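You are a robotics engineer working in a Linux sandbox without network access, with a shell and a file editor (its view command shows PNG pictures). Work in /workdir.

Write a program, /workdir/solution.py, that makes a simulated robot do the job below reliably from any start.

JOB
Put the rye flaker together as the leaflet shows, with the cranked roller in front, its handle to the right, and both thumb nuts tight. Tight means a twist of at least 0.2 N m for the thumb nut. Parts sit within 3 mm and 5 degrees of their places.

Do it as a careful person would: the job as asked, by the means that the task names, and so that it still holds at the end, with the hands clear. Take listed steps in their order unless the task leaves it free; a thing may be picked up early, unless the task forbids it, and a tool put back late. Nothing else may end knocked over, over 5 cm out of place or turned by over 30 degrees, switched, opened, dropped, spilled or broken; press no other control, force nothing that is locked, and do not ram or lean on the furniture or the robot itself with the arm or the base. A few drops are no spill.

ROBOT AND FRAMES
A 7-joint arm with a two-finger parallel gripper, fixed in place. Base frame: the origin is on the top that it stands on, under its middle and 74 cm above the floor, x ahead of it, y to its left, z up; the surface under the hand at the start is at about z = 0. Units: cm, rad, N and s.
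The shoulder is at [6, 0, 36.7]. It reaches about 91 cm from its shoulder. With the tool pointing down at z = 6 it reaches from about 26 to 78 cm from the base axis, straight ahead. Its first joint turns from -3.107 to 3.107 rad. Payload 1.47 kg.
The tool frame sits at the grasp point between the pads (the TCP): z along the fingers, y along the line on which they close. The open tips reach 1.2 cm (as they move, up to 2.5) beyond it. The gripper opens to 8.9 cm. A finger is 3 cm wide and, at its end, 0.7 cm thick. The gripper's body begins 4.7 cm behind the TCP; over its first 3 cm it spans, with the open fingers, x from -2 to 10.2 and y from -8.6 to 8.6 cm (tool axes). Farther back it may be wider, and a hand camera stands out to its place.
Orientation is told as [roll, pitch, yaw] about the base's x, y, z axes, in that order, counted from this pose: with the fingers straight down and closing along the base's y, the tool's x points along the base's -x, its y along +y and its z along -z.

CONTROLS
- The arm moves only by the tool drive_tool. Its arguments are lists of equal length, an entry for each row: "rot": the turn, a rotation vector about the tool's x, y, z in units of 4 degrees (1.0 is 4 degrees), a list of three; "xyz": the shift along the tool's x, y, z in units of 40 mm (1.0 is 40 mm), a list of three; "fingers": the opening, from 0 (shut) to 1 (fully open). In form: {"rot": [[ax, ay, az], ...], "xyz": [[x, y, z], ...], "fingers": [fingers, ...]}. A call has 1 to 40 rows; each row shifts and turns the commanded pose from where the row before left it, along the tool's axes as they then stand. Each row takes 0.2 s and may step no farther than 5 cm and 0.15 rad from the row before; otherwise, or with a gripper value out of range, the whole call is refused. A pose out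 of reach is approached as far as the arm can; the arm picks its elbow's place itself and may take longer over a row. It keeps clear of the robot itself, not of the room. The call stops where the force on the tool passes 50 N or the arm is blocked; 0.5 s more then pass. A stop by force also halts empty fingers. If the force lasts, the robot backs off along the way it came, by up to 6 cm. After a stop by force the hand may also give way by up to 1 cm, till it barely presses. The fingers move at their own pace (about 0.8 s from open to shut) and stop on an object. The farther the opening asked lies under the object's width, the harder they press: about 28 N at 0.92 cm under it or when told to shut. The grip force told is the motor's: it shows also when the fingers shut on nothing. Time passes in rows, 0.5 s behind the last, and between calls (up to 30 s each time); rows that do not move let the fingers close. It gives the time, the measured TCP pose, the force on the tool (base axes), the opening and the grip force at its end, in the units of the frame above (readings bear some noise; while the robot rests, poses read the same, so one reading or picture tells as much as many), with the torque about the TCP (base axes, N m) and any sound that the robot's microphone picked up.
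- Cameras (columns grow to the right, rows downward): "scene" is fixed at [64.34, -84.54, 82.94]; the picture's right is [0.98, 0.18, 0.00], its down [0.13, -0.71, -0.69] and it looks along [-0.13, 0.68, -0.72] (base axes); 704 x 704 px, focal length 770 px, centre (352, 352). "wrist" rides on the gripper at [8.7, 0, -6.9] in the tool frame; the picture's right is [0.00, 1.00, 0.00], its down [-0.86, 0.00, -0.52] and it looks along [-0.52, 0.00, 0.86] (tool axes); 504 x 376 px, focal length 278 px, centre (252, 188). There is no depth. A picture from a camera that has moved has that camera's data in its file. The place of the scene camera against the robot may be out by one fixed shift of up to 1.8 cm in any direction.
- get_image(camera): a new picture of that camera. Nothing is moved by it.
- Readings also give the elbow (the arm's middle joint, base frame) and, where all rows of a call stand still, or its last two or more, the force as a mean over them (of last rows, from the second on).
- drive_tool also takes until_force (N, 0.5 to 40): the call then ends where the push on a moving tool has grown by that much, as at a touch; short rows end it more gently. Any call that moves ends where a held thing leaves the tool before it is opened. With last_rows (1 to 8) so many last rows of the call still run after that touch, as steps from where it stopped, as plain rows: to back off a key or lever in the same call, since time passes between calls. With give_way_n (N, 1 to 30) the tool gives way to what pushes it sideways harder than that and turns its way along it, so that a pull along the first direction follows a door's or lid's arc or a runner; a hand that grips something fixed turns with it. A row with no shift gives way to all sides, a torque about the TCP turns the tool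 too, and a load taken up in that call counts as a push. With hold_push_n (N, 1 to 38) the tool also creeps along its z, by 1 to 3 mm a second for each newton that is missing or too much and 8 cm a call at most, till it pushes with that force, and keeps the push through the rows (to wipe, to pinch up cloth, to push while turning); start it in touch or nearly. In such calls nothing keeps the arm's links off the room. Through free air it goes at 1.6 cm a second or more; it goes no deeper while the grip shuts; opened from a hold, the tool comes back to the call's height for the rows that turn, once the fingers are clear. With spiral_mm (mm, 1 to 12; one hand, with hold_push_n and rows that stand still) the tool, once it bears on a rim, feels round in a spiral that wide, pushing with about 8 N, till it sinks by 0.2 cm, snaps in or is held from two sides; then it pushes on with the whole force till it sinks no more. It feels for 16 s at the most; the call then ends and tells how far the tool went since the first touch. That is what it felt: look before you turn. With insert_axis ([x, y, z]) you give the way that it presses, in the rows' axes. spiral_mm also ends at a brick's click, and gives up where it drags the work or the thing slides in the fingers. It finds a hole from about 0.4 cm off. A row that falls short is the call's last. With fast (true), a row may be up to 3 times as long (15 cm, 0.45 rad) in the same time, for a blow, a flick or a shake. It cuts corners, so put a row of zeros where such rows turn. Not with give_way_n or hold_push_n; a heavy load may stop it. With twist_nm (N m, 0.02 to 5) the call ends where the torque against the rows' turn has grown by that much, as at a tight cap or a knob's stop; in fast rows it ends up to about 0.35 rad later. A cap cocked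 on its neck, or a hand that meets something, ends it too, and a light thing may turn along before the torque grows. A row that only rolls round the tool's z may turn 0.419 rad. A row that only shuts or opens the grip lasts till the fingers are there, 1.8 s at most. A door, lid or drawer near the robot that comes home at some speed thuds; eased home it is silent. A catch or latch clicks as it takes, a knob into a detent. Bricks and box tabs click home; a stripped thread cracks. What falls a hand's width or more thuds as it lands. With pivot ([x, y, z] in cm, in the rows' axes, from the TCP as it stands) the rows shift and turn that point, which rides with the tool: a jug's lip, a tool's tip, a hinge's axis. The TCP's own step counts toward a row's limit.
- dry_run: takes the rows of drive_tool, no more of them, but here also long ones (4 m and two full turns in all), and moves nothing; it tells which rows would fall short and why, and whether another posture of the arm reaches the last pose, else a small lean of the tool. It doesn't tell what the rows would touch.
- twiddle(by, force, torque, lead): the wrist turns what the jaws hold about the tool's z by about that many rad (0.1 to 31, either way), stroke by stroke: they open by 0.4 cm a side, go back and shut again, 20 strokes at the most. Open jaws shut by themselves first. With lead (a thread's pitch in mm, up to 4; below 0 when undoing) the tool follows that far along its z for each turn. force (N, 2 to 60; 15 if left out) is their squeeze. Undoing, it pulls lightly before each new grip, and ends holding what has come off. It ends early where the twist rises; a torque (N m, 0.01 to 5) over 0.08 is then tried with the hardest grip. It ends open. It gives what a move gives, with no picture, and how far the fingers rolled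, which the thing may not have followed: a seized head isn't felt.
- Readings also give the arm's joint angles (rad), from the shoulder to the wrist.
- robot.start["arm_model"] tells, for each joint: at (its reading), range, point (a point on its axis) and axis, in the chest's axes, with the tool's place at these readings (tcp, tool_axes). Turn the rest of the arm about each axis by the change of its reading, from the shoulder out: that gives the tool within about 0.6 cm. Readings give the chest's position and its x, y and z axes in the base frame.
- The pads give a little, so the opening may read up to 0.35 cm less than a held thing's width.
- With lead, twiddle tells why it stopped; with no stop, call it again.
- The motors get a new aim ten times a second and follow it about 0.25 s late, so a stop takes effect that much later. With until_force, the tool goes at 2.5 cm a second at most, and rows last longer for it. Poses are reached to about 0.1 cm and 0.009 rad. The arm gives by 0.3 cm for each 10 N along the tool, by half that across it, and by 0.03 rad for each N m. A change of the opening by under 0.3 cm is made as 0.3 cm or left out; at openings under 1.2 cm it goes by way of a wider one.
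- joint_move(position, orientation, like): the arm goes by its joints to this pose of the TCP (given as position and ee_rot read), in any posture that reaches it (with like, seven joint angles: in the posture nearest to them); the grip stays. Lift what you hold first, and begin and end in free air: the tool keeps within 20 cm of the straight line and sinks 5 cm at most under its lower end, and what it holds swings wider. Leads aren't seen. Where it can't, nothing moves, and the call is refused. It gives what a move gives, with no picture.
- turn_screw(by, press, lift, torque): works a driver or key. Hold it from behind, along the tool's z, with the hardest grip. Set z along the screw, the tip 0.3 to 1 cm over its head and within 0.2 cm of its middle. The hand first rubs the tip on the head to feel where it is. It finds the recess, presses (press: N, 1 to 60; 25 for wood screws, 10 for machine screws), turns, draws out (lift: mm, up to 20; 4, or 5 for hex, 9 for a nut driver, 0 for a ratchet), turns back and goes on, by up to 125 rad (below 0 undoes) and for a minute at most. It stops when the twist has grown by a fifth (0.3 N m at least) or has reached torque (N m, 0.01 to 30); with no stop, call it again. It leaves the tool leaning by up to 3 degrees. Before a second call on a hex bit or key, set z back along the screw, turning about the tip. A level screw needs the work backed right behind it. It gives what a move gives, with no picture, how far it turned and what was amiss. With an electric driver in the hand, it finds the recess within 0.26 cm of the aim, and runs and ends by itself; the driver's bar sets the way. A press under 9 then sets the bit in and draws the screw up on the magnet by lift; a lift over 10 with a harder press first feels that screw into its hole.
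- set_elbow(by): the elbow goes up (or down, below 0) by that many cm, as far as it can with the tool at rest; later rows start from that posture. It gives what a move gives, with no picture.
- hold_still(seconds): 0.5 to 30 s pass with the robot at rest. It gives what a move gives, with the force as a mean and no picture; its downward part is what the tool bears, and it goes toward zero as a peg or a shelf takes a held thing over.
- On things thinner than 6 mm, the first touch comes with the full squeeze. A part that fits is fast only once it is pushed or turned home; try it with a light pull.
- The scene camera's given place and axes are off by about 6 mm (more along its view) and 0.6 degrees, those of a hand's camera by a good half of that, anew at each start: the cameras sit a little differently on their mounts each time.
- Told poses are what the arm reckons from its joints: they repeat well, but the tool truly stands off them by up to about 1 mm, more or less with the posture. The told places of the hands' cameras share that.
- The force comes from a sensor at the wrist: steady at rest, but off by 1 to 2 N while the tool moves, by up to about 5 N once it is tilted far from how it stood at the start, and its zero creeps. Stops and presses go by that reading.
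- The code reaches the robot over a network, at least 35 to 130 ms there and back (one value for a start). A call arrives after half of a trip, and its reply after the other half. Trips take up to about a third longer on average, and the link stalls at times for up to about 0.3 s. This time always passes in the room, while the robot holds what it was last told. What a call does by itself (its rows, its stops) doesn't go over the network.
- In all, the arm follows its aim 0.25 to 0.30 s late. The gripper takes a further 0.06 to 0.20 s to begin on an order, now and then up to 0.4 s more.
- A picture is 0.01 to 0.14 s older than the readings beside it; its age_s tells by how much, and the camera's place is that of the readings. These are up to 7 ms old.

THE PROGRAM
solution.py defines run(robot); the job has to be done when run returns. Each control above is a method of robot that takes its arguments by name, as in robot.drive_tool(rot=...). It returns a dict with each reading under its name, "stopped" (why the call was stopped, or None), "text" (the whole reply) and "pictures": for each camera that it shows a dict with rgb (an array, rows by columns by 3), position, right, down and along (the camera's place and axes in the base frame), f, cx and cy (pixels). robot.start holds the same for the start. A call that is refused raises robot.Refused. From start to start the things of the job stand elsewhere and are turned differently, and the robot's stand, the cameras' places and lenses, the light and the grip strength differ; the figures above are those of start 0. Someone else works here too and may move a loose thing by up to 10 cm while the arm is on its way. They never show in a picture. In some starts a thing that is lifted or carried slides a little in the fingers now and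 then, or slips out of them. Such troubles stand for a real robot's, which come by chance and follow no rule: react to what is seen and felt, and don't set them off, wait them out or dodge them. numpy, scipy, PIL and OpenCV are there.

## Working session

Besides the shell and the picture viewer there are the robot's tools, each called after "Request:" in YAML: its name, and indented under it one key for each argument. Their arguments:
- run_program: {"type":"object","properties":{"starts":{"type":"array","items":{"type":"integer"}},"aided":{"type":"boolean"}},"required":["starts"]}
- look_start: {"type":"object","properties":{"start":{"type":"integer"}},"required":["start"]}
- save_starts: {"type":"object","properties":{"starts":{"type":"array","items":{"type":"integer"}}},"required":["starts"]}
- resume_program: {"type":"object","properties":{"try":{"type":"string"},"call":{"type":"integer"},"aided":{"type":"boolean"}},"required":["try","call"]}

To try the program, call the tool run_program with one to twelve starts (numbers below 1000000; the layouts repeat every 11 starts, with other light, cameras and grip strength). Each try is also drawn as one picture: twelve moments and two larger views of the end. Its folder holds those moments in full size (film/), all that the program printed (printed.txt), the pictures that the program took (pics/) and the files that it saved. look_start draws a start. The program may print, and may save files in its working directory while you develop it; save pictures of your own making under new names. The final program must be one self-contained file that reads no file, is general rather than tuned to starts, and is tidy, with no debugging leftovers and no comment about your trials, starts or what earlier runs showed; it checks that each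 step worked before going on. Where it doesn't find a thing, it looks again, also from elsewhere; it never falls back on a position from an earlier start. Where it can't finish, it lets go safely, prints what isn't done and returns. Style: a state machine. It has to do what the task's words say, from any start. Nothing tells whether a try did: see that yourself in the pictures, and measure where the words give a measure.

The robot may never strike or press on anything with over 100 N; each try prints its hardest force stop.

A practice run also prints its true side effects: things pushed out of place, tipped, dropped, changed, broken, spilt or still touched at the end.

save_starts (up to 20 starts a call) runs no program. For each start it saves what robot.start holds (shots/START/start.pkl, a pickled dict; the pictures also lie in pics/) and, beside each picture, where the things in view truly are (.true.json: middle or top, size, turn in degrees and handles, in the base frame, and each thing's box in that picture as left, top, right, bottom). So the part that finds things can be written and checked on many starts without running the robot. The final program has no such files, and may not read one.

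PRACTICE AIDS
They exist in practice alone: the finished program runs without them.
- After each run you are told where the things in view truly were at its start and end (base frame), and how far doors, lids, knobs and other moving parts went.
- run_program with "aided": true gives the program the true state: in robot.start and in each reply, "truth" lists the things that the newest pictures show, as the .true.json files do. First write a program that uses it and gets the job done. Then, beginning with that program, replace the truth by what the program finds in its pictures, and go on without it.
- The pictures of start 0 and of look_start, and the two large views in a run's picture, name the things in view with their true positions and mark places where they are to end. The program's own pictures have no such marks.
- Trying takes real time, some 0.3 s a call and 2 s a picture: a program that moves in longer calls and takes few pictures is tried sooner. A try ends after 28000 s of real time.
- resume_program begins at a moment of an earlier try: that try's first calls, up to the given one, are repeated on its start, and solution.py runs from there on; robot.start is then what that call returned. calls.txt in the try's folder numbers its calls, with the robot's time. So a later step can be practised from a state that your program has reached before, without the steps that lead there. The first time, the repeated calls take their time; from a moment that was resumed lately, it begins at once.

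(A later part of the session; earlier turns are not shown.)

```bash
cd /workdir && cat src/e_arm.py src/f_world.py
```

```text
# ---------------------------------------------------------------- the arm

class Joints:
    """Forward and inverse kinematics from the arm's model."""

    def __init__(self, start):
        model, chest = start["arm_model"], np.array(start["chest position"])
        self.zero = np.array(model["at"])
        self.points = np.array(model["point"]) + chest
        self.axes = np.array(model["axis"]) / np.linalg.norm(model["axis"], axis=1, keepdims=True)
        self.tool = pose(model["tcp"] + chest, Rotation.from_matrix(np.array(model["tool_axes"]).T).as_matrix())
        self.shoulder = self.points[0]
        self.low, self.high = np.array(model["range"]).T + [[0.08], [-0.08]]
        self.low[1] = -0.6  # the elbow stays clear of the pole behind the arm
        self.low[3] = 0.75  # and is never quite stretched

    def forward(self, q):
        """The tool's pose, and a point and the direction of each joint's axis."""
        R, t, points, axes = np.eye(3), np.zeros(3), np.empty((7, 3)), np.empty((7, 3))
        for i in range(7):
            points[i], axes[i] = R @ self.points[i] + t, R @ self.axes[i]
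            R = R @ turned(self.axes[i] * (q[i] - self.zero[i]))
            t = points[i] - R @ self.points[i]
        return pose(t, R) @ self.tool, points, axes

    def bearing(self, at):
        return np.arctan2(at[1] - self.shoulder[1], at[0] - self.shoulder[0])

    def radius(self, at):
        return np.hypot(at[0] - self.shoulder[0], at[1] - self.shoulder[1])

    @staticmethod
    def strain(q):
        """How far a posture is stretched, folded or twisted beyond what is easy."""
        if q is None:
            return np.inf
        excess = (1.1 - q[3], 3 * (q[3] - 2.6), abs(q[2]) - 0.3, q[5] - 1.2, abs(q[6]) - 2.6)
        return np.maximum(excess, 0).sum()

    def solve(self, T, near=None):
        """Joint angles for a pose, with the elbow up and the wrist unwound; None if out of reach."""
        if np.linalg.norm(T[:3, 3] - 24.7 * T[:3, 2] - self.shoulder) > 72.0:
            return None
        if near is None:
            bearing = self.bearing(T[:3, 3])
            q = np.array([bearing, 0.4, 0, 2.0, 0, 0.7, wrap(bearing - yaw_of(T))])
        else:
            q = np.array(near, float)
        for step in range(60):
            now, points, axes = self.forward(q)
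            miss = np.r_[T[:3, 3] - now[:3, 3], 25 * cv2.Rodrigues(T[:3, :3] @ now[:3, :3].T)[0].ravel()]
            if step >= 8 and np.linalg.norm(miss) < 0.01:
                break
            J = np.hstack([np.cross(axes, now[:3, 3] - points), 25 * axes]).T
            if near is None:
                q[6] = wrap(q[6])
            beyond = q - np.clip(q, self.low + 0.08, self.high - 0.08)
            weight = (np.array([0, 0, 1, 0, 0.6, 0, 0]) + 60 * (beyond != 0)) * (step < 12)
            wish = np.where(beyond != 0, -beyond, -q)
            move = np.linalg.solve(J.T @ J + np.diag(weight + 0.3), J.T @ miss + weight * wish)
            q += move * min(1, 0.4 / (np.abs(move).max() + 1e-9))
        else:
            return None
        return q if np.all((q > self.low) & (q < self.high)) and abs(q[4]) < 2.0 else None

    def balls(self, q):
        """Centres of balls of 5.5 cm radius that cover the wrist and the forearm."""
        T, points, _ = self.forward(q)
        flange = placed(T, [(0, 0, -18.0), (0, 0, -22.0), (0, 0, -26.0)])
        return np.vstack([flange, np.linspace(points[5], points[3], 8)])


def between(A, B, share):
    turn = turn_vector(A[:3, :3].T @ B[:3, :3])
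    return pose(A[:3, 3] + share * (B[:3, 3] - A[:3, 3]), A[:3, :3] @ turned(share * turn))


class Arm:
    """Drives the robot and keeps track of the pose that it was last told."""

    def __init__(self, robot):
        self.robot = robot
        self.joints = Joints(robot.start)
        self.reading = robot.start
        self.aim = self.tool
        self.opening = FULL_OPEN

    @property
    def tool(self):
        turn = Rotation.from_euler("xyz", self.reading["ee_rot"]).as_matrix()
        return pose(self.reading["position"], turn) @ FINGERS_DOWN

    @property
    def q(self):
        return np.array(self.reading["joint angles"])

    @property
    def width(self):
        return self.reading["width"]

    @property
    def force(self):
        return np.array(self.reading["ft_force"])

    @property
    def let_go(self):
        """Whether the last call ended because a held thing left the fingers."""
        return "left" in (self.reading["stopped"] or "")

    def rows(self, poses):
        rot, xyz, last = [], [], self.aim
        for T in poses:
            step = inverse(last) @ T
            rot.append((np.degrees(turn_vector(step[:3, :3])) / 4).tolist())
            xyz.append((step[:3, 3] / 4).tolist())
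            last = T
        return {"rot": rot, "xyz": xyz, "fingers": [self.opening / FULL_OPEN] * len(rot)}

    def drive(self, poses, **options):
        """Run through these poses, a row each. False if the call was stopped."""
        for first in range(0, len(poses), 40):
            part, start = poses[first:first + 40], self.aim
            self.reading = self.robot.drive_tool(**self.rows(part), **options)
            self.aim = part[-1]
            if self.reading["stopped"]:
                self.aim = self.stopped_at(start, part[-1]) if "row's line" in self.reading["stopped"] else self.tool
                return False
        return True

    def stopped_at(self, start, end):
        way = end[:3, 3] - start[:3, 3]
        return between(start, end, way @ (self.tool[:3, 3] - start[:3, 3]) / max(way @ way, 1e-9))

    def line(self, T, speed=16.0, settle=0):
        """Go straight to a pose, starting and ending softly. False if it was not reached."""
        far, angle = gap(self.aim, T)
        count = int(np.ceil(PI / 2 * max(far / (0.2 * speed), angle / min(0.14, 0.01 * speed), 0.1)))
        shares = (1 - np.cos(np.arange(1, count + 1) * PI / count)) / 2
        if not self.drive([between(self.aim, T, s) for s in shares] + [T] * settle):
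            return False
        if gap(self.tool, T)[0] > 0.7:
            self.aim = self.tool
            return False
        return True

    def feel(self, T, force, speed=2.5):
        """Go straight toward a pose till the push has grown by this force. True on a touch."""
        count = int(np.ceil(max(gap(self.aim, T)[0] / (0.2 * speed), 1)))
        return not self.drive([between(self.aim, T, (k + 1) / count) for k in range(count)], until_force=force)

    def swing(self, T, q, halvings=3):
        """Go by the joints, in shorter pieces if the robot refuses. False if it does not get there."""
        angles = Rotation.from_matrix((T @ FINGERS_DOWN)[:3, :3]).as_euler("xyz")
        try:
            self.reading = self.robot.joint_move(position=T[:3, 3].tolist(), orientation=angles.tolist(),
                                                 like=q.tolist())
        except self.robot.Refused:
            half = (self.q + q) / 2
            pieces = ((self.joints.forward(half)[0], half), (T, q))
            return halvings > 0 and all(self.swing(*piece, halvings - 1) for piece in pieces)
        there = not self.reading["stopped"] and gap(self.tool, T)[0] < 0.7
        self.aim = T if there else self.tool
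        return there

    def unwind(self):
        """Turn the wrist to the middle of its range and bring the elbow up; the TCP stays in its place."""
        q = self.q * (1, 1, 1, 1, 1, 1, 0)
        self.swing(self.joints.forward(q)[0], q)
        with contextlib.suppress(self.robot.Refused):
            self.reading = self.robot.set_elbow(by=20.0)
        self.aim = self.tool

    def grip(self, opening):
        self.opening = float(np.clip(opening, 0, FULL_OPEN))
        self.drive([self.aim])

    def rest(self, rows=3):
        """Stand still; gives the mean force."""
        self.drive([self.aim] * rows)
        return self.force

    def roll(self, angle, **options):
        """Turn the tool about its z. False if the call was stopped."""
        count = int(abs(angle) / 0.14) + 1
        return self.drive([self.aim @ spin(2, angle * (k + 1) / count) for k in range(count)], **options)

    def run_down(self):
        """Turn a nut some turns down its thread, stroke by stroke."""
        self.reading = self.robot.twiddle(by=22.0, force=20.0, torque=MOST_TWIST, lead=NUT_PITCH)
        self.aim, self.opening = self.tool, self.width

    def stroke(self, at, opening):
        """Grip a nut anew with the TCP at this place and turn it on. True if it bears a tight twist."""
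        self.roll(-1.5 - self.q[6])
        self.line(tool_pose(at, yaw_of(self.aim @ FINGERS_DOWN)))
        self.grip(0.0)
        self.rest(2)
        self.roll(3.0, twist_nm=TIGHT)
        tight = "torque" in (self.reading["stopped"] or "")
        if tight:
            self.roll(0.4, twist_nm=MOST_TWIST)
        self.grip(opening)
        self.rest(1)
        return tight


# ---------------------------------------------------------------- what stands where

MAP = 160  # how far the map of the table reaches from the base


class Thing:
    def __init__(self, kind, T, carrier=None):
        self.kind, self.shape, self.T = kind, SHAPES[kind], T
        self.carrier = carrier  # the rest, holder or frame that it sits in
        self.fallen = False  # it may lie in any way
        self.propped = False  # it lies on or against something

    @property
    def at(self):
        return self.T[:3, 3]

    @property
    def middle(self):
        return placed(self.T, self.shape.middle)


class World:
    """The things, the table and the walls, as far as they are known."""

    def __init__(self, joints):
        self.joints = joints
        self.things = []
        self.seated = {}  # the part in each finished step's seat
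        self.unknown = 28.0  # things that have not been recognised may stand this high
        self.table = np.zeros((0, 2))
        self.table_gaps = None
        self.rim = self.walls = np.zeros((0, 3))

    def all(self, kind):
        return [thing for thing in self.things if thing.kind == kind]

    def one(self, kind):
        return next(iter(self.all(kind)), None)

    def loose(self, kind):
        return [thing for thing in self.all(kind) if thing not in self.seated.values()]

    def missing(self):
        wanted = collections.Counter(step.kind for step in STEPS)
        return list((wanted - collections.Counter(thing.kind for thing in self.things)).elements())

    def forget(self, thing):
        self.things = [other for other in self.things if thing not in (other, other.carrier)]

    def riders(self, carrier):
        return [thing for thing in self.things if thing.carrier is carrier]

    def free_slots(self, carrier):
        """The poses in which the rest or the holder could take a part."""
        slots = [carrier.T @ pose(slot) for slot in CARRIED[carrier.kind][1]]
        slots = [T for T in slots if all(gap(T, rider.T)[0] > 2 for rider in self.riders(carrier))]
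        return [T @ spin(2, angle) for T in slots for angle in (0, PI)]

    def shapes(self, but=()):
        return [(thing.shape, thing.T) for thing in self.things if thing not in but]

    def move(self, thing, T):
        for rider in self.riders(thing):
            rider.T = T @ inverse(thing.T) @ rider.T
        thing.T = T

    def add_table(self, view):
        """Widen the known table. Till the leaflet tells where its front is, all its edges count as walls."""
        self.table = np.unique(np.round(np.vstack([self.table, view.table_points()]) * 2) / 2, axis=0)
        self.rim = self.walls = ConvexHull(self.table).equations
        unseen = np.ones((2 * MAP + 1, 2 * MAP + 1), np.uint8)
        x, y = np.clip(np.round(self.table).astype(int) + MAP, 0, 2 * MAP).T
        unseen[y, x] = 0
        self.table_gaps = cv2.distanceTransform(unseen, cv2.DIST_L2, 3)
        if self.one("leaflet"):
            self.square_walls()

    def square_walls(self):
        along, back = self.one("leaflet").T[:2, :2].T
        self.walls = np.array([(*n, -np.max(self.table @ n)) for n in (along, -along, back)])

    def inside_rim(self, points):
        return -np.max(np.asarray(points)[..., :2] @ self.rim[:, :2].T + self.rim[:, 2], axis=-1)

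    def cells(self, centre=None, radius=95.0):
        """Places on the table, a centimetre apart."""
        centre = self.joints.shoulder if centre is None else centre
        steps = np.arange(-radius, radius + 1)
        cells = np.array(np.meshgrid(steps, steps, [0.0])).reshape(3, -1).T
        cells = cells[np.linalg.norm(cells, axis=1) <= radius] + (centre[0], centre[1], 0)
        return cells[self.inside_rim(cells) > 0]

    def covered(self, points):
        """How far each point is from the nearest place where the table's top was seen."""
        return pick(self.table_gaps, points[..., :2] + MAP)

    def hides(self, eye, point, but):
        return any(shape.crossing(placed(inverse(T), eye), placed(inverse(T), [point]), 0.3)[0] < 1
                   for shape, T in self.shapes(but) + [(STAND, np.eye(4))])

    def room(self, shape, T, but=(), most=3.0):
        """The least room round a placed shape, the table left aside."""
        corners = placed(T, shape.corners)
        least = min(most, -np.max(corners[:, :2] @ self.walls[:, :2].T + self.walls[:, 2]) - 1.5)
        for other, U in self.shapes(but) + [(STAND, np.eye(4))]:
            least = apart(shape, T, other, U, least) if least > -1 else least
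        return least

    def hand_room(self, T, width, but=(), most=3.0):
        """The least room round the hand; its body is counted with a margin."""
        fingers = finger_shape(width)
        return min(self.room(fingers, T, but, most), placed(T, fingers.corners)[:, 2].min(),
                   self.room(BODY, T, but, most + 0.5) - 0.5, placed(T, BODY.corners)[:, 2].min() - 0.5)

    def arm_room(self, q, but=()):
        balls = self.joints.balls(q)
        least = min(balls[:, 2].min(), -np.max(balls[:4, :2] @ self.walls[:, :2].T + self.walls[:, 2]) - 1.5)
        for other, U in self.shapes(but):
            least = other.nearest(placed(inverse(U), balls), least)
        return least - 6.0
```

```bash
cd /workdir && cat src/g_plan.py
```

```text
# ---------------------------------------------------------------- planning grips and ways

APPROACH = 7.0  # the hand stops this far back from a grip to look
LIFT = 2.2  # a part is clear of its slot when lifted by this much
OVER_ALL = 31.0  # nothing on the table stands this high
SNUG = 0.12  # the least room that the fingers need
NARROW = 1.0  # in a tight spot they open by only this much more than a part's width
DEEP = 1.3  # and reach up to this far past the point that they pinch
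STRADDLE = 2.8  # the opening that has the catcher's knob between the fingers
TURNED_DROP = 0.6  # a part that was turned over may be let go this high over the table
PITCHES = np.radians([0, 10, -10, 20, -20, 30, -30, 38, -38, 45, -45, 52, 60])
MOVES = [move for move in itertools.product((0, -1, 1), (0, -1, 1), (1, 0)) if any(move)]


class Grip:
    """A way to hold a thing: `hold` is the thing's pose in the tool's axes, `lie` how it is to be set down."""

    def __init__(self, hold, pinch, pitch, lie, turning):
        self.hold, self.width, self.lie = hold, pinch.width, lie
        self.drop = TURNED_DROP * turning
        self.cost = pinch.cost + 3.0 * abs(pitch)
        self.opening = min(self.width + 2.0, FULL_OPEN)
        self.loose = min(max(self.width + 0.9, 1.3), FULL_OPEN)
        self.place = None  # where it was planned to set the thing down
        self.topples = False  # the thing will not stay in that lie

    def tool(self, T):
        """The tool's pose when the thing has the pose T."""
        return T @ inverse(self.hold)


def grips(kind, T, lie, pitches=PITCHES, dearest=np.inf):
    """The ways to grip a thing at the pose T that is to be set down in this lie, the best liked first."""
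    found, up = [], T[:3, :3] @ lie[2, :3]
    turning = up[2] < 0.85
    for pinch, side, pitch in itertools.product([p for p in PINCHES[kind] if p.cost < dearest], SIDES, pitches):
        closing = side * T[:3, :3] @ roll_of(kind, T)[:3, :3].T @ pinch.closing
        if abs(closing[2]) > 0.5 or abs(closing @ up) > 0.05:
            continue
        tool = closing_along(closing, pitch)
        across, _, ahead = tool[:3, :3].T
        tip = placed(T, pinch.point) + pinch.past * ahead
        floor = (pinch.low + lie[2, 3] if lie[2, 2] > 0.9 else 0.15) - TURNED_DROP * turning
        tip += up * max(0, floor + 1.55 * abs(across @ up) - placed(lie @ inverse(T), tip)[2])
        tip[2] = max(tip[2], 0.15 + 1.55 * abs(across[2]) + (pinch.width / 2 + 1.8) * abs(closing[2]))
        if ahead @ up < -0.45:
            tool = shifted(tool, tip - tip_reach(pinch.width) * ahead)
            found.append(Grip(inverse(tool) @ T, pinch, np.arccos(min(-ahead[2], -ahead @ up, 1)), lie, turning))
    return sorted(found, key=lambda grip: grip.cost)


def closing_along(closing, pitch, at=(0, 0, 0)):
    """A tool pose with the fingers closing along this line."""
    return tool_pose(at, np.arctan2(-closing[0], closing[1]), pitch, np.arcsin(closing[2]))


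def backed(T, by):
    """The tool drawn back along its fingers."""
    return T @ pose((0, 0, -by))


def dense(poses, step=1.5):
    """The poses and others between them."""
    found = [poses[0]]
    for A, B in zip(poses, poses[1:]):
        count = int(np.ceil(max(gap(A, B)[0] / step, 1e-3)))
        found += [between(A, B, (k + 1) / count) for k in range(count)]
    return found


class Planner:
    def __init__(self, world):
        self.world, self.joints = world, world.joints
        self.barred = []  # tool poses that the robot would not go to
        self.snags = []  # tool poses at which something went wrong

    def posture(self, T, but=(), near=None):
        """Joint angles for a tool pose with the arm clear, or None."""
        if any(far < 2.0 and angle < 0.1 for far, angle in (gap(T, U) for U in self.barred)):
            return None
        q = self.joints.solve(T, near)
        return q if q is not None and self.world.arm_room(q, but) > 0.5 else None

    def followed(self, tools, but=()):
        """The arm's posture at the first of these tool poses, if it can go on through the rest."""
        first = q = self.posture(tools[0], but)
        for T in tools[1:]:
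            q = None if q is None else self.posture(T, but, q)
        return None if q is None else first

    # ------------------------------------------------------------ taking and putting

    def pick_cost(self, thing, T, grip, but=()):
        """What it costs to take a thing from the pose T with this grip; inf if it can't be done."""
        tool, skip = grip.tool(T), (thing, *but)
        tools = [backed(tool, APPROACH), tool, shifted(tool, LIFT * UP)]
        q = self.followed(tools, skip)
        if q is None or apart(finger_shape(grip.width + 0.6), tool, thing.shape, T, 1.0) < SNUG:
            return np.inf
        least = min(self.world.hand_room(U, grip.width, skip, 0.6) for U in tools[1:])
        for U in dense(tools[:2], 2.5):
            least = min(least, self.world.hand_room(U, grip.opening, skip, 0.6))
            if min(least, *(apart(s, U, thing.shape, T, 1.0) for s in (finger_shape(grip.opening), BODY))) < SNUG:
                return np.inf
        cramped = 1.5 * (0.6 - least) + 0.2 * (2.5 - self.world.room(BODY, tool, skip, 2.5))
        hidden = sum(self.world.hides(placed(U, HAND_CAMERA[:3, 3]), placed(T, thing.shape.middle), skip)
                     for U in tools[:2])
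        failed = sum(far < APPROACH + 1 and angle < 0.25 for far, angle in (gap(tool, U) for U in self.snags))
        return cramped + 0.7 * hidden + failed + self.joints.strain(q)

    def put_cost(self, thing, path, grip, carrier=None, but=()):
        """What it costs to lead a held thing along the path and let it go; inf if it can't be done."""
        world, skip, end = self.world, (thing, *but), grip.tool(path[-1])
        inside = (*skip, carrier, *world.riders(carrier)) if carrier else skip
        least = world.hand_room(end, grip.loose, skip, 0.5)
        for T in path[:0:-1] + dense(path, 2.5):
            least = min(least, world.hand_room(grip.tool(T), grip.width, skip, 0.5))
            if least < SNUG or world.room(thing.shape, T, inside, 0.5) < 0.4:
                return np.inf
        away = [end, shifted(end, APPROACH * UP)]
        q = self.followed([grip.tool(T) for T in path] + away[1:], skip)
        if q is None or min(world.hand_room(U, grip.loose, skip, 0.5) for U in dense(away, 2.5)) < SNUG:
            return np.inf
        return max(0.0, 0.5 - least) + max(0.0, abs(q[6]) - 2.5)

    def ways_in(self, thing, step, but=()):
        """The ways by which a part may go to its seat: a cost, and poses in the frame's axes."""
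        seat, ways = pose(step.seat), []
        if step.kind == "catcher":
            stops = [stop for stop in (-5.0, -6.0, -7.7) if self.shove(stop, (thing, *but), 0.45)]
            for start, stop in itertools.product((-11.9, -9.5, -7.7, -6.0, -5.0), stops):
                moves = ((0, start, 13.5), (0, start, 0.1), (0, stop, 0.1))
                if start <= stop:
                    ways.append((0.4 * (start + 11.9) - 0.3 * (stop + 5.0), [shifted(seat, by) for by in moves]))
        else:
            lift = STUD_TOP + 1.5 - step.seat[2] + (2.0 if "roller" in step.kind else 0.0)
            for k in range(TURNS[step.kind]):
                end = seat @ spin(2, 2 * PI * k / TURNS[step.kind]) @ roll_of(thing.kind, thing.T)
                ways.append((0.0, [shifted(end, lift * UP), end]))
        return sorted(ways, key=lambda way: way[0])

    def way_in(self, thing, ways, grip, but=()):
        """The cheapest of these ways with this grip: its cost and its poses."""
        frame, best = self.world.one("frame"), (np.inf, None)
        for extra, path in ways:
            if extra + 0.4 < best[0]:
                cost = extra + self.put_cost(thing, [frame.T @ T for T in path], grip, frame, but)
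                best = min(best, (cost, path), key=lambda way: way[0])
        return best

    def seating(self, thing, step, but=()):
        """The best few grips with which the part can go into its seat, with their costs."""
        pitches = PITCHES[np.abs(PITCHES) < {"nut": 0.01, "catcher": 0.6}.get(step.kind, 0.4)]
        lie = resting(thing.kind, roll_of(thing.kind, thing.T))
        ways, found = self.ways_in(thing, step, but), []
        for grip in grips(thing.kind, shifted(lie, 10 * UP), lie, pitches, dearest=1):
            if len(found) < 16:
                cost = grip.cost + self.way_in(thing, ways, grip, but)[0]
                found += [(cost, grip)] if np.isfinite(cost) else []
        return sorted(found, key=lambda choice: choice[0])

    def direct(self, thing, T, seating):
        """The best of the seating grips with which a thing can be taken from the pose T, or None."""
        best = (np.inf, None)
        for cost, grip in seating:
            if cost < best[0] and T[2, :3] @ grip.lie[2, :3] > 0.85:
                best = min(best, (cost + self.pick_cost(thing, T, grip), grip), key=lambda choice: choice[0])
        return best[1]

    def free_spots(self, thing):
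        """Places in easy reach with room all round, the roomiest first."""
        world = self.world
        cells = world.cells(radius=60.0)[::7]
        cells = cells[np.linalg.norm(cells[:, :2] - self.joints.shoulder[:2], axis=1) > 34]
        ring = circle(np.zeros(3), UP, thing.shape.radius + 2, 12)[0]
        bare = (world.covered(cells[:, None] + ring).max(1) < 3) & (world.covered(cells) < 2)
        room = (world.inside_rim(cells) - 5) * bare
        for shape, T in world.shapes([thing]):
            nearest = placed(T, np.clip(placed(inverse(T), cells), shape.low, shape.high))
            room = np.minimum(room, np.linalg.norm((nearest - cells)[:, :2], axis=1))
        for T in self.snags:
            room = np.minimum(room, np.linalg.norm((T[:3, 3] - cells)[:, :2], axis=1))
        merit = np.minimum(room, thing.shape.radius + 7) - 0.03 * np.linalg.norm(cells - thing.at, axis=1)
        for _ in range(4):
            best = merit.argmax()
            yield cells[best]
            merit[np.linalg.norm(cells - cells[best], axis=1) < 8] = -np.inf

    def places(self, thing, T, grip):
        """Poses in which a thing taken from T might be set down, each with the rest or holder that would take it."""
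        slotted = grip.lie[:3, :3] if CARRIER.get(thing.kind) == "rest" else np.eye(3)
        if thing.kind in CARRIER and slotted[2] @ grip.lie[2, :3] > 0.9 and not grip.topples:
            for carrier in self.world.all(CARRIER[thing.kind]):
                yield from ((slot @ pose(turn=slotted), carrier) for slot in self.world.free_slots(carrier))
            if all(lie[2, :3] @ grip.lie[2, :3] < 0.95 for lie in lies(thing.kind)):
                return
        heading = yaw_of(grip.tool(T)) - self.joints.bearing(T[:3, 3]) - yaw_of(grip.tool(grip.lie))
        poses = [upright(spot[0], spot[1], self.joints.bearing(spot) + heading + turn) @ grip.lie
                 for spot in self.free_spots(thing) for turn in (0, 0.8, -0.8, 1.6, -1.6, 2.4, -2.4, PI)]
        poses.sort(key=lambda U: max(self.joints.strain(self.joints.solve(backed(grip.tool(U), APPROACH))), 0.2))
        yield from ((U, None) for U in poses)

    def parking(self, thing, T, grip, seating):
        """A place to which this grip can bring a thing from T, and from which it can go on to its seat; or None."""
        for place, carrier in self.places(thing, T, grip):
            path = [shifted(place, 5 * UP), shifted(place, grip.drop * UP * (carrier is None))]
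            if np.isfinite(self.put_cost(thing, path, grip, carrier)):
                if not seating or grip.topples or self.direct(thing, place, seating[:6]):
                    return place, carrier
                if self.fetch(thing, place, seating, as_it_lies=False):
                    return place, carrier
        return None

    def fetch(self, thing, T, seating=(), as_it_lies=True):
        """The best grip that takes a thing from T to a better place, or turns it more upright; or None."""
        ways = better_lies(thing.kind, T)
        for lie in ways if as_it_lies else ways[:-1]:
            choices = [(grip.cost + self.pick_cost(thing, T, grip), grip) for grip in grips(thing.kind, T, lie)]
            for cost, grip in sorted(choices, key=lambda choice: choice[0])[:8]:
                grip.place = np.isfinite(cost) and self.parking(thing, T, grip, seating)
                if grip.place:
                    return grip
        return None

    def deepest(self, thing, tool, width):
        """How far the tool must be drawn back till the fingers have room round a thing; inf if that is too far."""
        back = 0.0
        for _ in range(4):
            T = backed(tool, back)
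            room = apart(finger_shape(width + 0.6), T, thing.shape, thing.T, 0.2)
            for opening in (width + NARROW, width):
                room = min(room, self.world.hand_room(T, opening, [thing], 0.2)) if room > back - DEEP else room
            if room >= SNUG:
                return back
            back += SNUG + 0.03 - room
            if back > DEEP:
                break
        return np.inf

    def odd_grips(self, thing):
        """Tool poses and pinches of any sort, tried at random, that have room round a thing; the best first."""
        rng, T, found = np.random.default_rng(len(self.snags)), thing.T, []
        pinches = [pinch for pinch in odd_pinches(thing.kind) if abs(T[2, :3] @ pinch.closing) < 0.88]
        for k in rng.integers(len(pinches), size=2500):
            pinch, aside = pinches[k], rng.choice((-1.0, -0.5, 0.0, 0.0, 0.5, 1.0))
            closing = rng.choice(SIDES) * T[:3, :3] @ pinch.closing
            tool = closing_along(closing, rng.choice(PITCHES), placed(T, pinch.point))
            tool = tool @ pose((aside, 0, DEEP - tip_reach(pinch.width)))
            if len(found) < 150 and tool[2, 2] < -0.45 and (back := self.deepest(thing, tool, pinch.width)) < DEEP:
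                lever = np.linalg.norm(pinch.point - thing.shape.filling.mean(0))
                cost = lever + 1.5 * back + abs(aside) + 3 * np.arccos(min(-tool[2, 2], 1))
                found.append((backed(tool, back), pinch._replace(cost=cost)))
        return sorted(found, key=lambda way: way[1].cost)

    def salvage(self, thing):
        """A grip that gets a thing out of a tight spot, if only to let it topple on a free place; or None."""
        hanging = resting(thing.kind, pose(turn=thing.T[:3, :3]))
        for tool, pinch in self.odd_grips(thing):
            for lie in better_lies(thing.kind, thing.T) + [hanging]:
                grip = Grip(inverse(tool) @ thing.T, pinch, 0.0, lie, True)
                grip.opening, grip.topples = min(grip.width + NARROW, FULL_OPEN), lie is hanging
                if not np.isfinite(self.pick_cost(thing, thing.T, grip)):
                    break
                grip.place = grip.tool(lie)[2, 2] < -0.45 and self.parking(thing, thing.T, grip, ())
                if grip.place:
                    return grip
        return None

    def moves(self, step):
        """What might be taken next, the best first: a thing, a grip or None, and whether it is only set down."""
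        frame = self.world.one("frame")
        yield from ((thing, self.fetch(thing, thing.T), True) for thing in self.shut_in_by(step))
        parts = sorted(self.world.loose(step.kind), key=lambda thing: (
            thing.carrier is not frame, not thing.fallen, abs(self.joints.radius(thing.at) - 45)))
        first = parts[:1] if parts[0].fallen else parts
        seating = self.seating(parts[0], step, parts[1:] if parts[0].carrier is frame else ())
        if seating:
            yield from ((thing, self.direct(thing, thing.T, seating), False) for thing in first)
            yield from ((thing, self.fetch(thing, thing.T, seating), True) for thing in first)
            others = self.in_the_way(parts[0].at, lambda away: self.can_take(parts[0], away))
        else:
            others = self.in_the_way(placed(frame.T, (0, -6, 0)), lambda away: self.seating(parts[0], step, away))
        yield from ((other, self.fetch(other, other.T), True) for other in others)
        yield from ((thing, self.salvage(thing), True) for thing in (first if seating else others))
        yield from ((thing, self.direct(thing, thing.T, seating), False) for thing in parts[len(first):])

    def move_for(self, step):
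        return next((move for move in self.moves(step) if move[1]), None)

    def can_take(self, thing, but=()):
        return any(np.isfinite(self.pick_cost(thing, thing.T, grip, but))
                   for lie in better_lies(thing.kind, thing.T) for grip in grips(thing.kind, thing.T, lie))

    def in_the_way(self, at, works):
        """The fewest loose parts round a place without which something works."""
        loose = [thing for thing in self.world.things if thing.kind in PINCHES and not thing.carrier]
        away = sorted(loose, key=lambda thing: np.linalg.norm(thing.middle - at))[:6]
        if not works(away):
            return []
        for thing in away[::-1]:
            fewer = [other for other in away if other is not thing]
            away = fewer if works(fewer) else away
        return away

    def shut_in_by(self, step):
        """The parts that could no longer be taken once this step is done."""
        world, frame = self.world, self.world.one("frame")
        near = [thing for thing in world.things if thing.kind in PINCHES and not thing.carrier
                and thing.kind != step.kind and np.linalg.norm(thing.at - frame.at) < 20]
        world.things.append(Thing(step.kind, frame.T @ pose(step.seat), frame))
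        shut_in = [thing for thing in near if not self.can_take(thing)]
        world.things.pop()
        return shut_in

    def shove(self, out, but, margin):
        """An opening and tool poses that push the catcher home from this far out; or None.

        A finger is on each side of its knob, or else the back of the shut fingers is on the knob's end.
        """
        frame = self.world.one("frame")

        def astride(y, side, lean):
            tool = tool_pose((0, 0, 0), side * PI / 2, -side * lean)
            corner = placed(tool, (-side * 1.55, 0, tip_reach(STRADDLE)))
            return frame.T @ shifted(tool, (0, y - 5.5, 2.6 + 3.1 * np.sin(lean)) - corner)

        def end_on(y, yaw):
            return frame.T @ tool_pose((0, y - 8.2, 2.9 + tip_reach(0.0)), yaw)

        ways = [(STRADDLE, astride(out - 0.6, side, first), astride(0.3, side, last))
                for last, first, side in itertools.product((0.33, 0.45, 0.55), (0.33, 0.15, 0.0), SIDES)]
        for opening, start, end in ways + [(0.0, end_on(out - 1.0, yaw), end_on(0.3, yaw)) for yaw in (0, PI)]:
            tools = [shifted(start, 6 * UP), start, end, backed(end, APPROACH + 2)]
            if self.followed(tools, but) is not None and self.world.hand_room(start, opening, but) > margin:
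                if all(self.world.hand_room(T, opening, but, 0.5) > 0.2 for T in dense(tools)):
                    return opening, tools
        return None

    # ------------------------------------------------------------ ways through the air

    def room_at(self, T, q, width, load):
        """The least room round the arm, the hand and its load (a thing and its grip, or None)."""
        but = load[:1] if load else ()
        least = min(self.world.hand_room(T, width, but), self.world.arm_room(q, but))
        if load:
            least = min(least, self.world.room(load[0].shape, T @ load[1].hold, but), self.lowest(T, width, load))
        return least

    @staticmethod
    def lowest(T, width, load):
        shapes = [(finger_shape(width), T), (BODY, T)] + ([(load[0].shape, T @ load[1].hold)] if load else [])
        return min(placed(U, shape.corners)[:, 2].min() for shape, U in shapes)

    def is_free(self, T, q, width, load):
        return self.lowest(T, width, load) > self.world.unknown and self.room_at(T, q, width, load) > 2.0

    def viewpoints(self, target, distance, turns=(0, 0.8, -0.8, 1.6, -1.6, 2.4, -2.4),
                   pitches=(0.45, 0.25, 0.65, 0.05, 0.85, 1.0)):
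        """Free tool poses from which the camera has the target before it."""
        for turn, pitch in itertools.product(turns, pitches):
            T = tool_pose((0, 0, 0), self.joints.bearing(target) + PI + turn, pitch)
            T = shifted(T, target - placed(T @ HAND_CAMERA, (0, -0.1 * distance, distance)))
            q = self.posture(T)
            if q is not None and self.is_free(T, q, FULL_OPEN, None):
                yield T

    def lifts(self, T, q, width, load):
        """Ways up from this pose into free air, searched in small steps: cost, corners and last posture."""
        here, top = min(self.room_at(T, q, width, load), 1.5), OVER_ALL - self.lowest(T, width, load)
        moves = MOVES[:1] + [tuple(np.round(-T[:3, 2], 2))] + MOVES[1:]
        queue, tried, found = [(0.0, 0.0, [(0, 0, 0)], (0, 0, 0), q)], set(), {}
        while queue and len(tried) < 400:
            _, cost, corners, last, near = heapq.heappop(queue)
            cell = tuple(round(2 * x) for x in corners[-1])
            if cell in tried:
                continue
            tried.add(cell)
            U, height = shifted(T, corners[-1]), corners[-1][2]
            near = self.joints.solve(U, near) if any(cell) else q
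            room = -np.inf if near is None else self.room_at(U, near, width, load)
            if room < min(here, 0.6) - 0.15:
                continue
            cost += 3 * max(0.0, here - room)
            if room > 2.0 and self.lowest(U, width, load) > self.world.unknown:
                found.setdefault(round(height), (cost, [shifted(T, corner) for corner in corners], near))
                if height >= top:
                    break
            stride = 2 if room > 1.5 else 1
            for move in moves if room > 0.6 else moves[:2]:
                total = cost + stride * np.linalg.norm(move) + (move != last) * (0.5 if move == MOVES[0] else 1.5)
                to = tuple(a + stride * b for a, b in zip(corners[-1], move))
                way = (corners[:-1] if move == last else corners) + [to]
                heapq.heappush(queue, (total - 1.8 * min(to[2], top) - 3 * min(room, 2.0), total, way, move, near))
        ways = list(found.values())
        return ways + [way for way in (self.levelled(*way, width, load) for way in ways[::2]) if way]

    def levelled(self, cost, corners, q, width, load):
        """A way up that goes on to turn a slanted tool straight down; None if it is not slanted or has no room."""
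        T = corners[-1]
        if T[2, 2] < -0.95:
            return None
        axis = np.cross(UP, T[:3, 2])
        level = pose(T[:3, 3], turned(axis / np.linalg.norm(axis) * np.arccos(-T[2, 2])) @ T[:3, :3])
        for share in (0.25, 0.5, 0.75, 1.0):
            q = self.joints.solve(between(T, level, share), q if share < 1 else None)
            if q is None or not self.is_free(between(T, level, share), q, width, load):
                return None
        return cost + 8.0, corners + [level], q

    def sweep_is_clear(self, start, end, width, load):
        count = int(np.abs((end - start) * (2.5, 2, 1, 1.5, 1, 1, 0.5)).max() / 0.1) + 2
        postures = np.linspace(start, end, count)
        return all(self.is_free(self.joints.forward(q)[0], q, width, load)
                   for q in postures[np.argsort(np.abs(np.arange(count) - count / 2))])

    def route(self, T, q, goal, width, load):
        """A way from the pose T to the goal: the corners and the top posture of a way up from each."""
        q_goal = self.joints.solve(goal)
        if q_goal is None:
            return None
        pairs = itertools.product(self.lifts(T, q, width, load), self.lifts(goal, q_goal, width, load))
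        pairs = sorted(pairs, key=lambda pair: sum(cost + 5 * self.joints.strain(q) for cost, _, q in pair))
        for (_, up, q_start), (_, down, q_end) in pairs:
            if self.sweep_is_clear(q_start, q_end, width, load):
                return up, q_start, down, q_end
        return None
```

```bash
cd /workdir && cat src/h_hand.py src/i_eyes.py
```

```text
# ---------------------------------------------------------------- moving with and without a part

class Trouble(Exception):
    """A step has gone wrong."""


class Hand:
    """The arm's moves round the known things, and the part that it holds."""

    def __init__(self, robot):
        self.robot, self.arm = robot, Arm(robot)
        self.world = World(self.arm.joints)
        self.planner = Planner(self.world)
        self.mount = np.eye(4)  # how the camera sits, against how it is told to
        self.load = None  # the held thing and its grip
        self.looks = None  # its shape, with the edges that showed when it was gripped
        self.gripped = 0.0  # the opening at which the fingers stopped on it
        self.unloaded = np.zeros(3)  # the force that is read while it touches nothing
        self.lost = None  # where a thing went missing

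    def lose(self, thing, where):
        self.world.forget(thing)
        self.lost = where * (1, 1, 0)

    def check_load(self):
        shut_on = self.gripped > 0.3 and self.arm.width < self.gripped - min(0.6, 0.6 * self.gripped)
        if self.load and (self.arm.let_go or shut_on):
            thing, self.load = self.load[0], None
            self.lose(thing, self.arm.tool[:3, 3])
            raise Trouble(f"the {thing.kind} has left the fingers")

    def line(self, T, **options):
        there = max(gap(self.arm.aim, T)) < 1e-3 or self.arm.line(T, **options)
        self.check_load()
        if not there:
            raise Trouble("a straight move fell short")

    def feel(self, T, force, speed):
        touched = self.arm.feel(T, force, speed)
        self.check_load()
        return touched

    def travel(self, goal, detour=True):
        """Go to a pose over all that stands between."""
        arm, joints = self.arm, self.arm.joints
        route = self.planner.route(arm.aim, arm.q, goal, arm.width, self.load)
        if route is None and detour:
            bearing = (joints.bearing(goal[:3, 3]) + joints.bearing(arm.aim[:3, 3])) / 2
            self.travel(tool_pose(joints.shoulder + placed(spin(2, bearing), (44, 0, 0)), bearing + PI), False)
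            return self.travel(goal, False)
        if route is None:
            self.planner.barred.append(goal)
            raise Trouble("no free way")
        up, q_start, down, q_end = route
        for T in up:
            self.line(T)
        pieces = int(np.abs((q_end - q_start) * (1, 1, 1, 1, 0.7, 1, 0.2)).max() / 1.2) + 1
        for k, q in enumerate(np.linspace(q_start, q_end, pieces + 1)[1:], 1):
            there = arm.swing(down[-1] if k == pieces else joints.forward(q)[0], q)
            self.check_load()
            if not there:
                self.planner.barred.append(goal)
                raise Trouble("the arm would not swing there")
        for T in down[-2::-1]:
            self.line(T, settle=int(T is down[0]))

    def look(self):
        arm = self.arm
        view = View(self.robot.get_image(camera="wrist")["pictures"]["wrist"], self.mount)
        arm.aim = view.told @ inverse(HAND_CAMERA)
        view.blockers = [(finger_shape(arm.width), arm.aim), (STAND, np.eye(4))]
        if self.load:
            self.load[0].T = arm.aim @ self.load[1].hold
        return view

    def look_at(self, target, distance, **options):
        """A list with a picture of the target, or an empty one if the camera can't get there."""
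        self.arm.grip(FULL_OPEN)
        for T in itertools.islice(self.planner.viewpoints(target, distance, **options), 3):
            try:
                self.travel(T, detour=False)
            except Trouble:
                continue
            return [self.look()]
        return []

    def close_on(self, thing, grip):
        """Shut the fingers on the thing between them."""
        arm, planned = self.arm, grip.tool(thing.T)
        arm.grip(grip.width - 1.2)
        arm.rest(2)
        empty = arm.width < 0.1 and grip.width > 0.3
        if empty or not -0.5 < arm.width - grip.width < 0.3:
            raise Trouble(f"the fingers missed the {thing.kind}")
        view = self.look()
        off = inverse(planned) @ arm.aim
        grip.hold = pose(-off[:3, 3] * (1, 0, 1)) @ spin(1, -turn_vector(off[:3, :3])[1]) @ grip.hold
        T, others = arm.aim @ grip.hold, self.world.shapes([thing])
        shown, whole = (len(visible_edges(thing.shape, T, view, hiding)[0]) for hiding in (others, ()))
        self.looks = thing.shape
        if shown > 0.6 * whole:
            if fit(thing.shape, T, [view], others, 0.3, IN_HAND, arm.aim)[1] < 0.3:
                raise Trouble(f"the {thing.kind} is not in the fingers as it should be")
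            self.looks = traced(thing.shape, T, view, others)
        self.load, self.gripped, thing.carrier = (thing, grip), arm.width, None

    def let_go(self, T, carrier):
        """Leave the held part at this pose and rise."""
        self.check_load()
        (thing, grip), self.load = self.load, None
        thing.T, thing.carrier, thing.propped = T, carrier, False
        self.arm.grip(grip.loose)
        self.arm.rest(1)
        self.line(shifted(self.arm.aim, APPROACH * UP), speed=10.0, settle=1)

    def follow_slide(self, view):
        """Correct the grip if the part has slid between the fingers. True if it has."""
        (thing, grip), tool = self.load, self.arm.aim
        held = tool @ grip.hold
        sagged, sag = best_of(fit(self.looks, shifted(held, -far * UP), [view], (), 0.2, SAGGED)
                              for far in (0.1, 0.4, 0.7, 1.0))
        fits = [(held, agreement(self.looks, held, [view]) + 0.16), (sagged, sag + 0.08)]
        if self.looks is not thing.shape and len(self.looks.points) > 200:
            fits += [fit(self.looks, T, [view], (), far, SLIPPED, tool) for T in (held, sagged) for far in (0.3, 1.0)]
        thing.T, score = best_of(fits)
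        if score < 0.4:
            raise Trouble(f"the {thing.kind} is not in the fingers as it should be")
        grip.hold = inverse(tool) @ thing.T
        return thing.T is not held

    def bring(self, T, **options):
        """Move the held part straight to a pose."""
        self.line(self.load[1].tool(T), **options)

    def left_to(self, T, way):
        """How far the held part still has to go along this way."""
        return (self.load[1].tool(T)[:3, 3] - self.arm.tool[:3, 3]) @ way

    def lead(self, T, within, way=-UP, beyond=0.6):
        """Lead the held part along a way till it rests at T, or `within` that much of it.

        Where it catches, the hand gives way to the sideways push; where it meets a flat, it tries beside.
        """
        arm, first, before = self.arm, self.arm.aim[:3, 3], np.inf
        beside = (circle(np.zeros(3), way, radius, 6)[0][k] for radius in (0.2, 0.35, 0.5) for k in (0, 3, 1, 4, 2, 5))
        for _ in range(18):
            self.feel(shifted(arm.aim, (self.left_to(T, way) + beyond) * way), 4.0, 2.0)
            left, touch = self.left_to(T, way), arm.aim
            if left < 0.15 or before - 0.05 < left < within:
                return
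            arm.drive([shifted(touch, 0.15 * way)] * 3)
            push, before = arm.force - self.unloaded, left
            against = -push @ way
            aside = push + against * way
            if np.linalg.norm(aside) > 0.5 + 0.1 * against:
                step = aside * min(0.03 + 0.04 / np.linalg.norm(aside), 0.14 / np.linalg.norm(aside))
                arm.drive([shifted(touch, step)])
            elif against > 2.5 and left > within:
                step = first + next(beside) - touch[:3, 3]
                arm.drive([shifted(touch, -0.2 * way), shifted(touch, step - (step @ way + 0.2) * way)])
        raise Trouble(f"the {self.load[0].kind} stops {self.left_to(T, way):.1f} cm short of its place")


# ---------------------------------------------------------------- finding and measuring

# Rings of pictures round the arm: radius, spacing and offset. The later ones fill the gaps of the first.
SCANS = (((30, 0.7, 0.0), (66, 0.42, 0.0)), ((48, 0.6, 0.3), (80, 0.35, 0.2)), ((20, 0.8, 0.4), (58, 0.4, 0.1)))
SLANTS = (0.1, 0.3, 0.5, 0.7, 0.9)  # pitches of the hand for a look from the side
SEARCH_ORDER = ("plate", "catcher", "hopper", "cranked roller", "plain roller", "bearing", "panel", "keeper", "nut")


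def closest_turn(kind, T, like):
    """Of the poses in which the thing looks as at T, the one nearest to another."""
    count = 360 if kind == "nut" and abs(T[2, 2]) > 0.9 else min(TURNS[kind], 2)
    return min((T @ spin(2, 2 * PI * k / count) for k in range(count)), key=lambda U: gap(U, like)[1])


class Eyes:
    """Keeps the world up to date from the hand camera's pictures."""

    def __init__(self, hand):
        self.hand, self.world = hand, hand.world
        self.views = []  # the pictures taken since something was last moved
        self.scans = itertools.cycle(SCANS)

    def scan(self):
        """Take pictures of the whole table from high up."""
        hand, world = self.hand, self.world
        targets = [tuple(placed(spin(2, a), (radius, 0, 0)) + world.joints.shoulder * (1, 1, 0))
                   for radius, spacing, first in next(self.scans) for a in np.arange(first - 2.8, 2.8, spacing)]
        while on_table := [target for target in targets if world.inside_rim(target) > 2]:
            target = min(on_table, key=lambda at: np.linalg.norm(at - hand.arm.tool[:3, 3]))
            targets.remove(target)
            for view in hand.look_at(np.array(target), 46.0):
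                self.views.append(view)
                world.add_table(view)

    def look_round(self, at, distance, turns):
        for turn in turns:
            self.views += self.hand.look_at(at, distance, turns=(turn, turn - 0.5, turn + 0.5), pitches=SLANTS)

    def spot_leaflet(self):
        """Its foot covers a wide patch of the table, whose top shows before it and to both sides."""
        world, tried = self.world, []
        under = [(x, y, 0) for x in np.linspace(-18, 18, 9) for y in (3, 7, 11)]
        beside = [(x, -2, 0) for x in np.linspace(-20, 20, 11)] + [(s * 23, y, 0) for s in SIDES for y in (0, 4, 8)]
        cells = world.cells()
        cells = cells[(np.abs(world.covered(cells) - 1) < 0.8) & (np.linalg.norm(cells, axis=1) > 25)]
        for yaw in np.arange(0, 2 * PI, 0.07):
            hidden, shown = (np.mean(world.covered(cells[:, None] + placed(spin(2, yaw), points)) > 1.5, axis=1)
                             for points in (under, beside))
            merit = hidden * (1 - shown)
            tried += [(merit[k], yaw, *cells[k, :2]) for k in np.argsort(merit)[-3:]]
        search, fits = Search("leaflet", self.views), []
        for _, yaw, x, y in sorted(tried, reverse=True):
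            T = upright(x, y, yaw)
            if len(fits) < 8 and all(gap(T, U)[0] > 3 or gap(T, U)[1] > 0.15 for U, _ in fits):
                fits.append(search.settle(search.settle(T, 4.0)[0], 1.0))
        T, score = best_of(fits)
        if score > LIKELY:
            world.things.append(Thing("leaflet", T))
            world.square_walls()

    def calibrate(self, frame, views):
        """Fit the camera's mount to pictures of the frame from all sides. False if they don't agree."""
        mount = self.hand.mount
        for start in sorted(itertools.product((0, -0.6, 0.6), repeat=3), key=np.linalg.norm):
            mount[:], T = pose(start), frame.T
            for slack in (0.9, 0.6, 0.3):
                T, score = fit(frame.shape, T, views, slack=slack, calibrate=True)
            if score > 0.7:
                frame.T = T
                return True
        mount[:] = np.eye(4)
        return False

    def search(self, kind, cells, ways, views, but=()):
        return Search(kind, views, self.world.shapes(but)).among(cells, ways)

    def spot(self, kind, cells):
        """Add an upright thing to the world if the pictures show one; a doubtful one is seen from closer."""
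        T, score = self.search(kind, cells, [np.eye(4)], self.views)
        if DOUBTFUL < score < 0.68:
            middle = placed(T, SHAPES[kind].middle)
            self.look_round(middle, 30.0, (-0.9, 0.9))
            T, score = self.search(kind, self.world.cells(middle, 4.0), [np.eye(4)], self.views)
        if score > LIKELY:
            self.world.things.append(Thing(kind, T))
        return score > LIKELY

    def spot_fallen(self, kind, cells):
        """The same for a part that may lie in any way, on the table or on other things."""
        world, shape, tried = self.world, SHAPES[kind], []
        T, score = self.search(kind, cells, lies(kind), self.views)
        on_table = [placed(T, shape.middle)] if score > DOUBTFUL else []
        for at in itertools.chain(on_table, Hunt(kind, self.views, world.things).places(cells)):
            if all(np.linalg.norm(at - other) > shape.radius for other in tried):
                tried.append(at)
                self.look_round(at, 30.0, (-0.9, 0.9))
                if thing := self.make_out(kind, at):
                    world.things.append(thing)
                    return True
        return False

    def make_out(self, kind, at):
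        """The fallen part that the nearest pictures show at this place, or None."""
        views = sorted(self.views, key=lambda view: np.linalg.norm(view.eye - at) + 99 * ~view.sees(at[None])[0])[:5]
        shape, others = SHAPES[kind], self.world.shapes()
        flat, score = self.search(kind, self.world.cells(at, 4.0), lies(kind), views)
        free, merit = Hunt(kind, views, self.world.things).near(at)
        rival = max(evidence(shape, flat, views, others), 0) if score > LIKELY else 0
        propped = merit > LIKELY and evidence(shape, free, views, others) > 1.2 * rival + 20
        if not propped and score < LIKELY:
            return None
        T = free if propped else flat
        thing = Thing(kind, rim_up(T, views) if kind == "catcher" else T)
        thing.fallen, thing.propped = True, propped
        return thing

    def spot_riders(self, carrier):
        """Which of its parts a carrier holds in which slot."""
        world = self.world
        search = Search(carrier.kind, self.views, world.shapes([carrier]))
        T, score = search.likeliest([search.settle(carrier.T, 1.0), search.near(carrier.at, np.eye(4))])
        if score > LIKELY:
            world.move(carrier, closest_turn(carrier.kind, T, carrier.T))
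        for kind in CARRIED[carrier.kind][0]:
            others, shifts = world.shapes(), (0, -1, 1, -2, 2, -3, 3) if kind == "panel" else (0,)
            slots = [slot @ pose((x, 0, 0)) for slot in world.free_slots(carrier) for x in shifts]
            slots = [T for T in slots if kind in world.missing() and marked(kind, T, self.views, others)]
            if slots:
                T, score = best_of(fit_in_slot(SHAPES[kind], T, self.views, others) for T in slots)
                if score > 0.35 and coloured(kind, T, self.views, others) > 0.4:
                    world.things.append(Thing(kind, T, carrier))

    def spot_parts(self, cells, fallen):
        """Find the missing parts; `fallen` names the kinds that may lie in any way."""
        world = self.world
        for kind, (kinds, _) in CARRIED.items():
            if set(kinds) & set(world.missing()) and (world.one(kind) or self.spot(kind, cells)):
                self.spot_riders(world.one(kind))
        for kind in SEARCH_ORDER:
            if kind in fallen or kind not in CARRIER:
                while kind in world.missing() and (self.spot_fallen if kind in fallen else self.spot)(kind, cells):
                    pass

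    def measure(self, thing, view):
        """Bring a thing's pose up to date; False if it is not there."""
        world = self.world
        if thing.carrier:
            if not self.measure(thing.carrier, view):
                return False
            thing.T, score = fit_in_slot(thing.shape, thing.T, [view], world.shapes([thing]))
            return score > 0.4 and coloured(thing.kind, thing.T, [view], world.shapes([thing])) > 0.3
        if thing.propped:
            thing.T, _ = fit(thing.shape, thing.T, [view], world.shapes([thing]), 0.4, IN_SEAT, pose(thing.middle))
            return likeness(thing.kind, thing.T, [view], world.shapes([thing])) > DOUBTFUL
        if thing.kind == "frame" and self.measure_frame(view):
            return True
        search = Search(thing.kind, [view], world.shapes([thing]))
        ways = lies(thing.kind) if thing.fallen else [np.eye(4)]
        middle = thing.middle * (1, 1, 0)
        T, score = search.likeliest([search.settle(thing.T, 0.5)] + [search.near(middle, lie) for lie in ways])
        if score < SURE:
            T, score = best_of([(T, score), self.search(thing.kind, world.cells(middle, 13.0), ways, [view], [thing])])
        if score > LIKELY:
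            world.move(thing, closest_turn(thing.kind, T, thing.T))
        return score > LIKELY

    def measure_frame(self, view):
        """Refine the frame's pose if the picture shows enough of it; False if it is not there."""
        frame = self.world.one("frame")
        others = self.world.shapes([frame])
        shown = len(visible_edges(frame.shape, frame.T, view, others)[0])
        T, score = fit(frame.shape, frame.T, [view], others, 0.35)
        if shown < 250:
            return shown < 60 or score > 0.3
        if score > 0.45:
            self.world.move(frame, T)
        return score > 0.45

    def still_there(self, thing, view):
        T, score = fit(thing.shape, thing.T, [view], self.world.shapes([thing]), 0.4, IN_SEAT)
        return score > 0.35 and gap(T, thing.T)[0] < 0.5

    def notice_changes(self, view, but):
        """Follow the other things that have been moved out of this picture's places. True if there are any."""
        world, changed = self.world, False
        for thing in [thing for thing in world.things if thing not in but and not thing.carrier]:
            if view.sees(thing.middle[None])[0] and thing.kind != "leaflet":
                search = Search(thing.kind, [view], world.shapes([thing, *world.riders(thing)]))
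                if search.has_gone(thing.T) and not self.still_there(thing, view):
                    changed = True
                    if not self.measure(thing, view) and thing.kind != "frame":
                        self.hand.lose(thing, thing.middle)
        return changed

    def in_seat(self, thing, step, views):
        """Whether a part sits in its seat; if not, it gets the pose in which it is seen, or is lost."""
        frame, others = self.world.one("frame"), self.world.shapes([thing])
        out = -frame.T[:3, 1] if step.kind == "catcher" else UP
        seat = closest_turn(thing.kind, frame.T @ pose(step.seat), thing.T)
        fits = [fit(thing.shape, shifted(seat, far * out), views, others, 0.3, IN_SEAT) for far in (0, 0.6, 1.2, 2, 3)]
        T, score = best_of([(fits[0][0], fits[0][1] + 0.08)] + fits[1:])
        far, angle = gap(T, seat)
        if score < 0.4:
            self.hand.lose(thing, seat[:3, 3])
            return False
        swings = thing.kind in ("cranked roller", "plain roller", "nut")
        seated = far < 0.35 and (angle < 0.07 or swings)
        thing.T = seat if seated else T
        return seated
```

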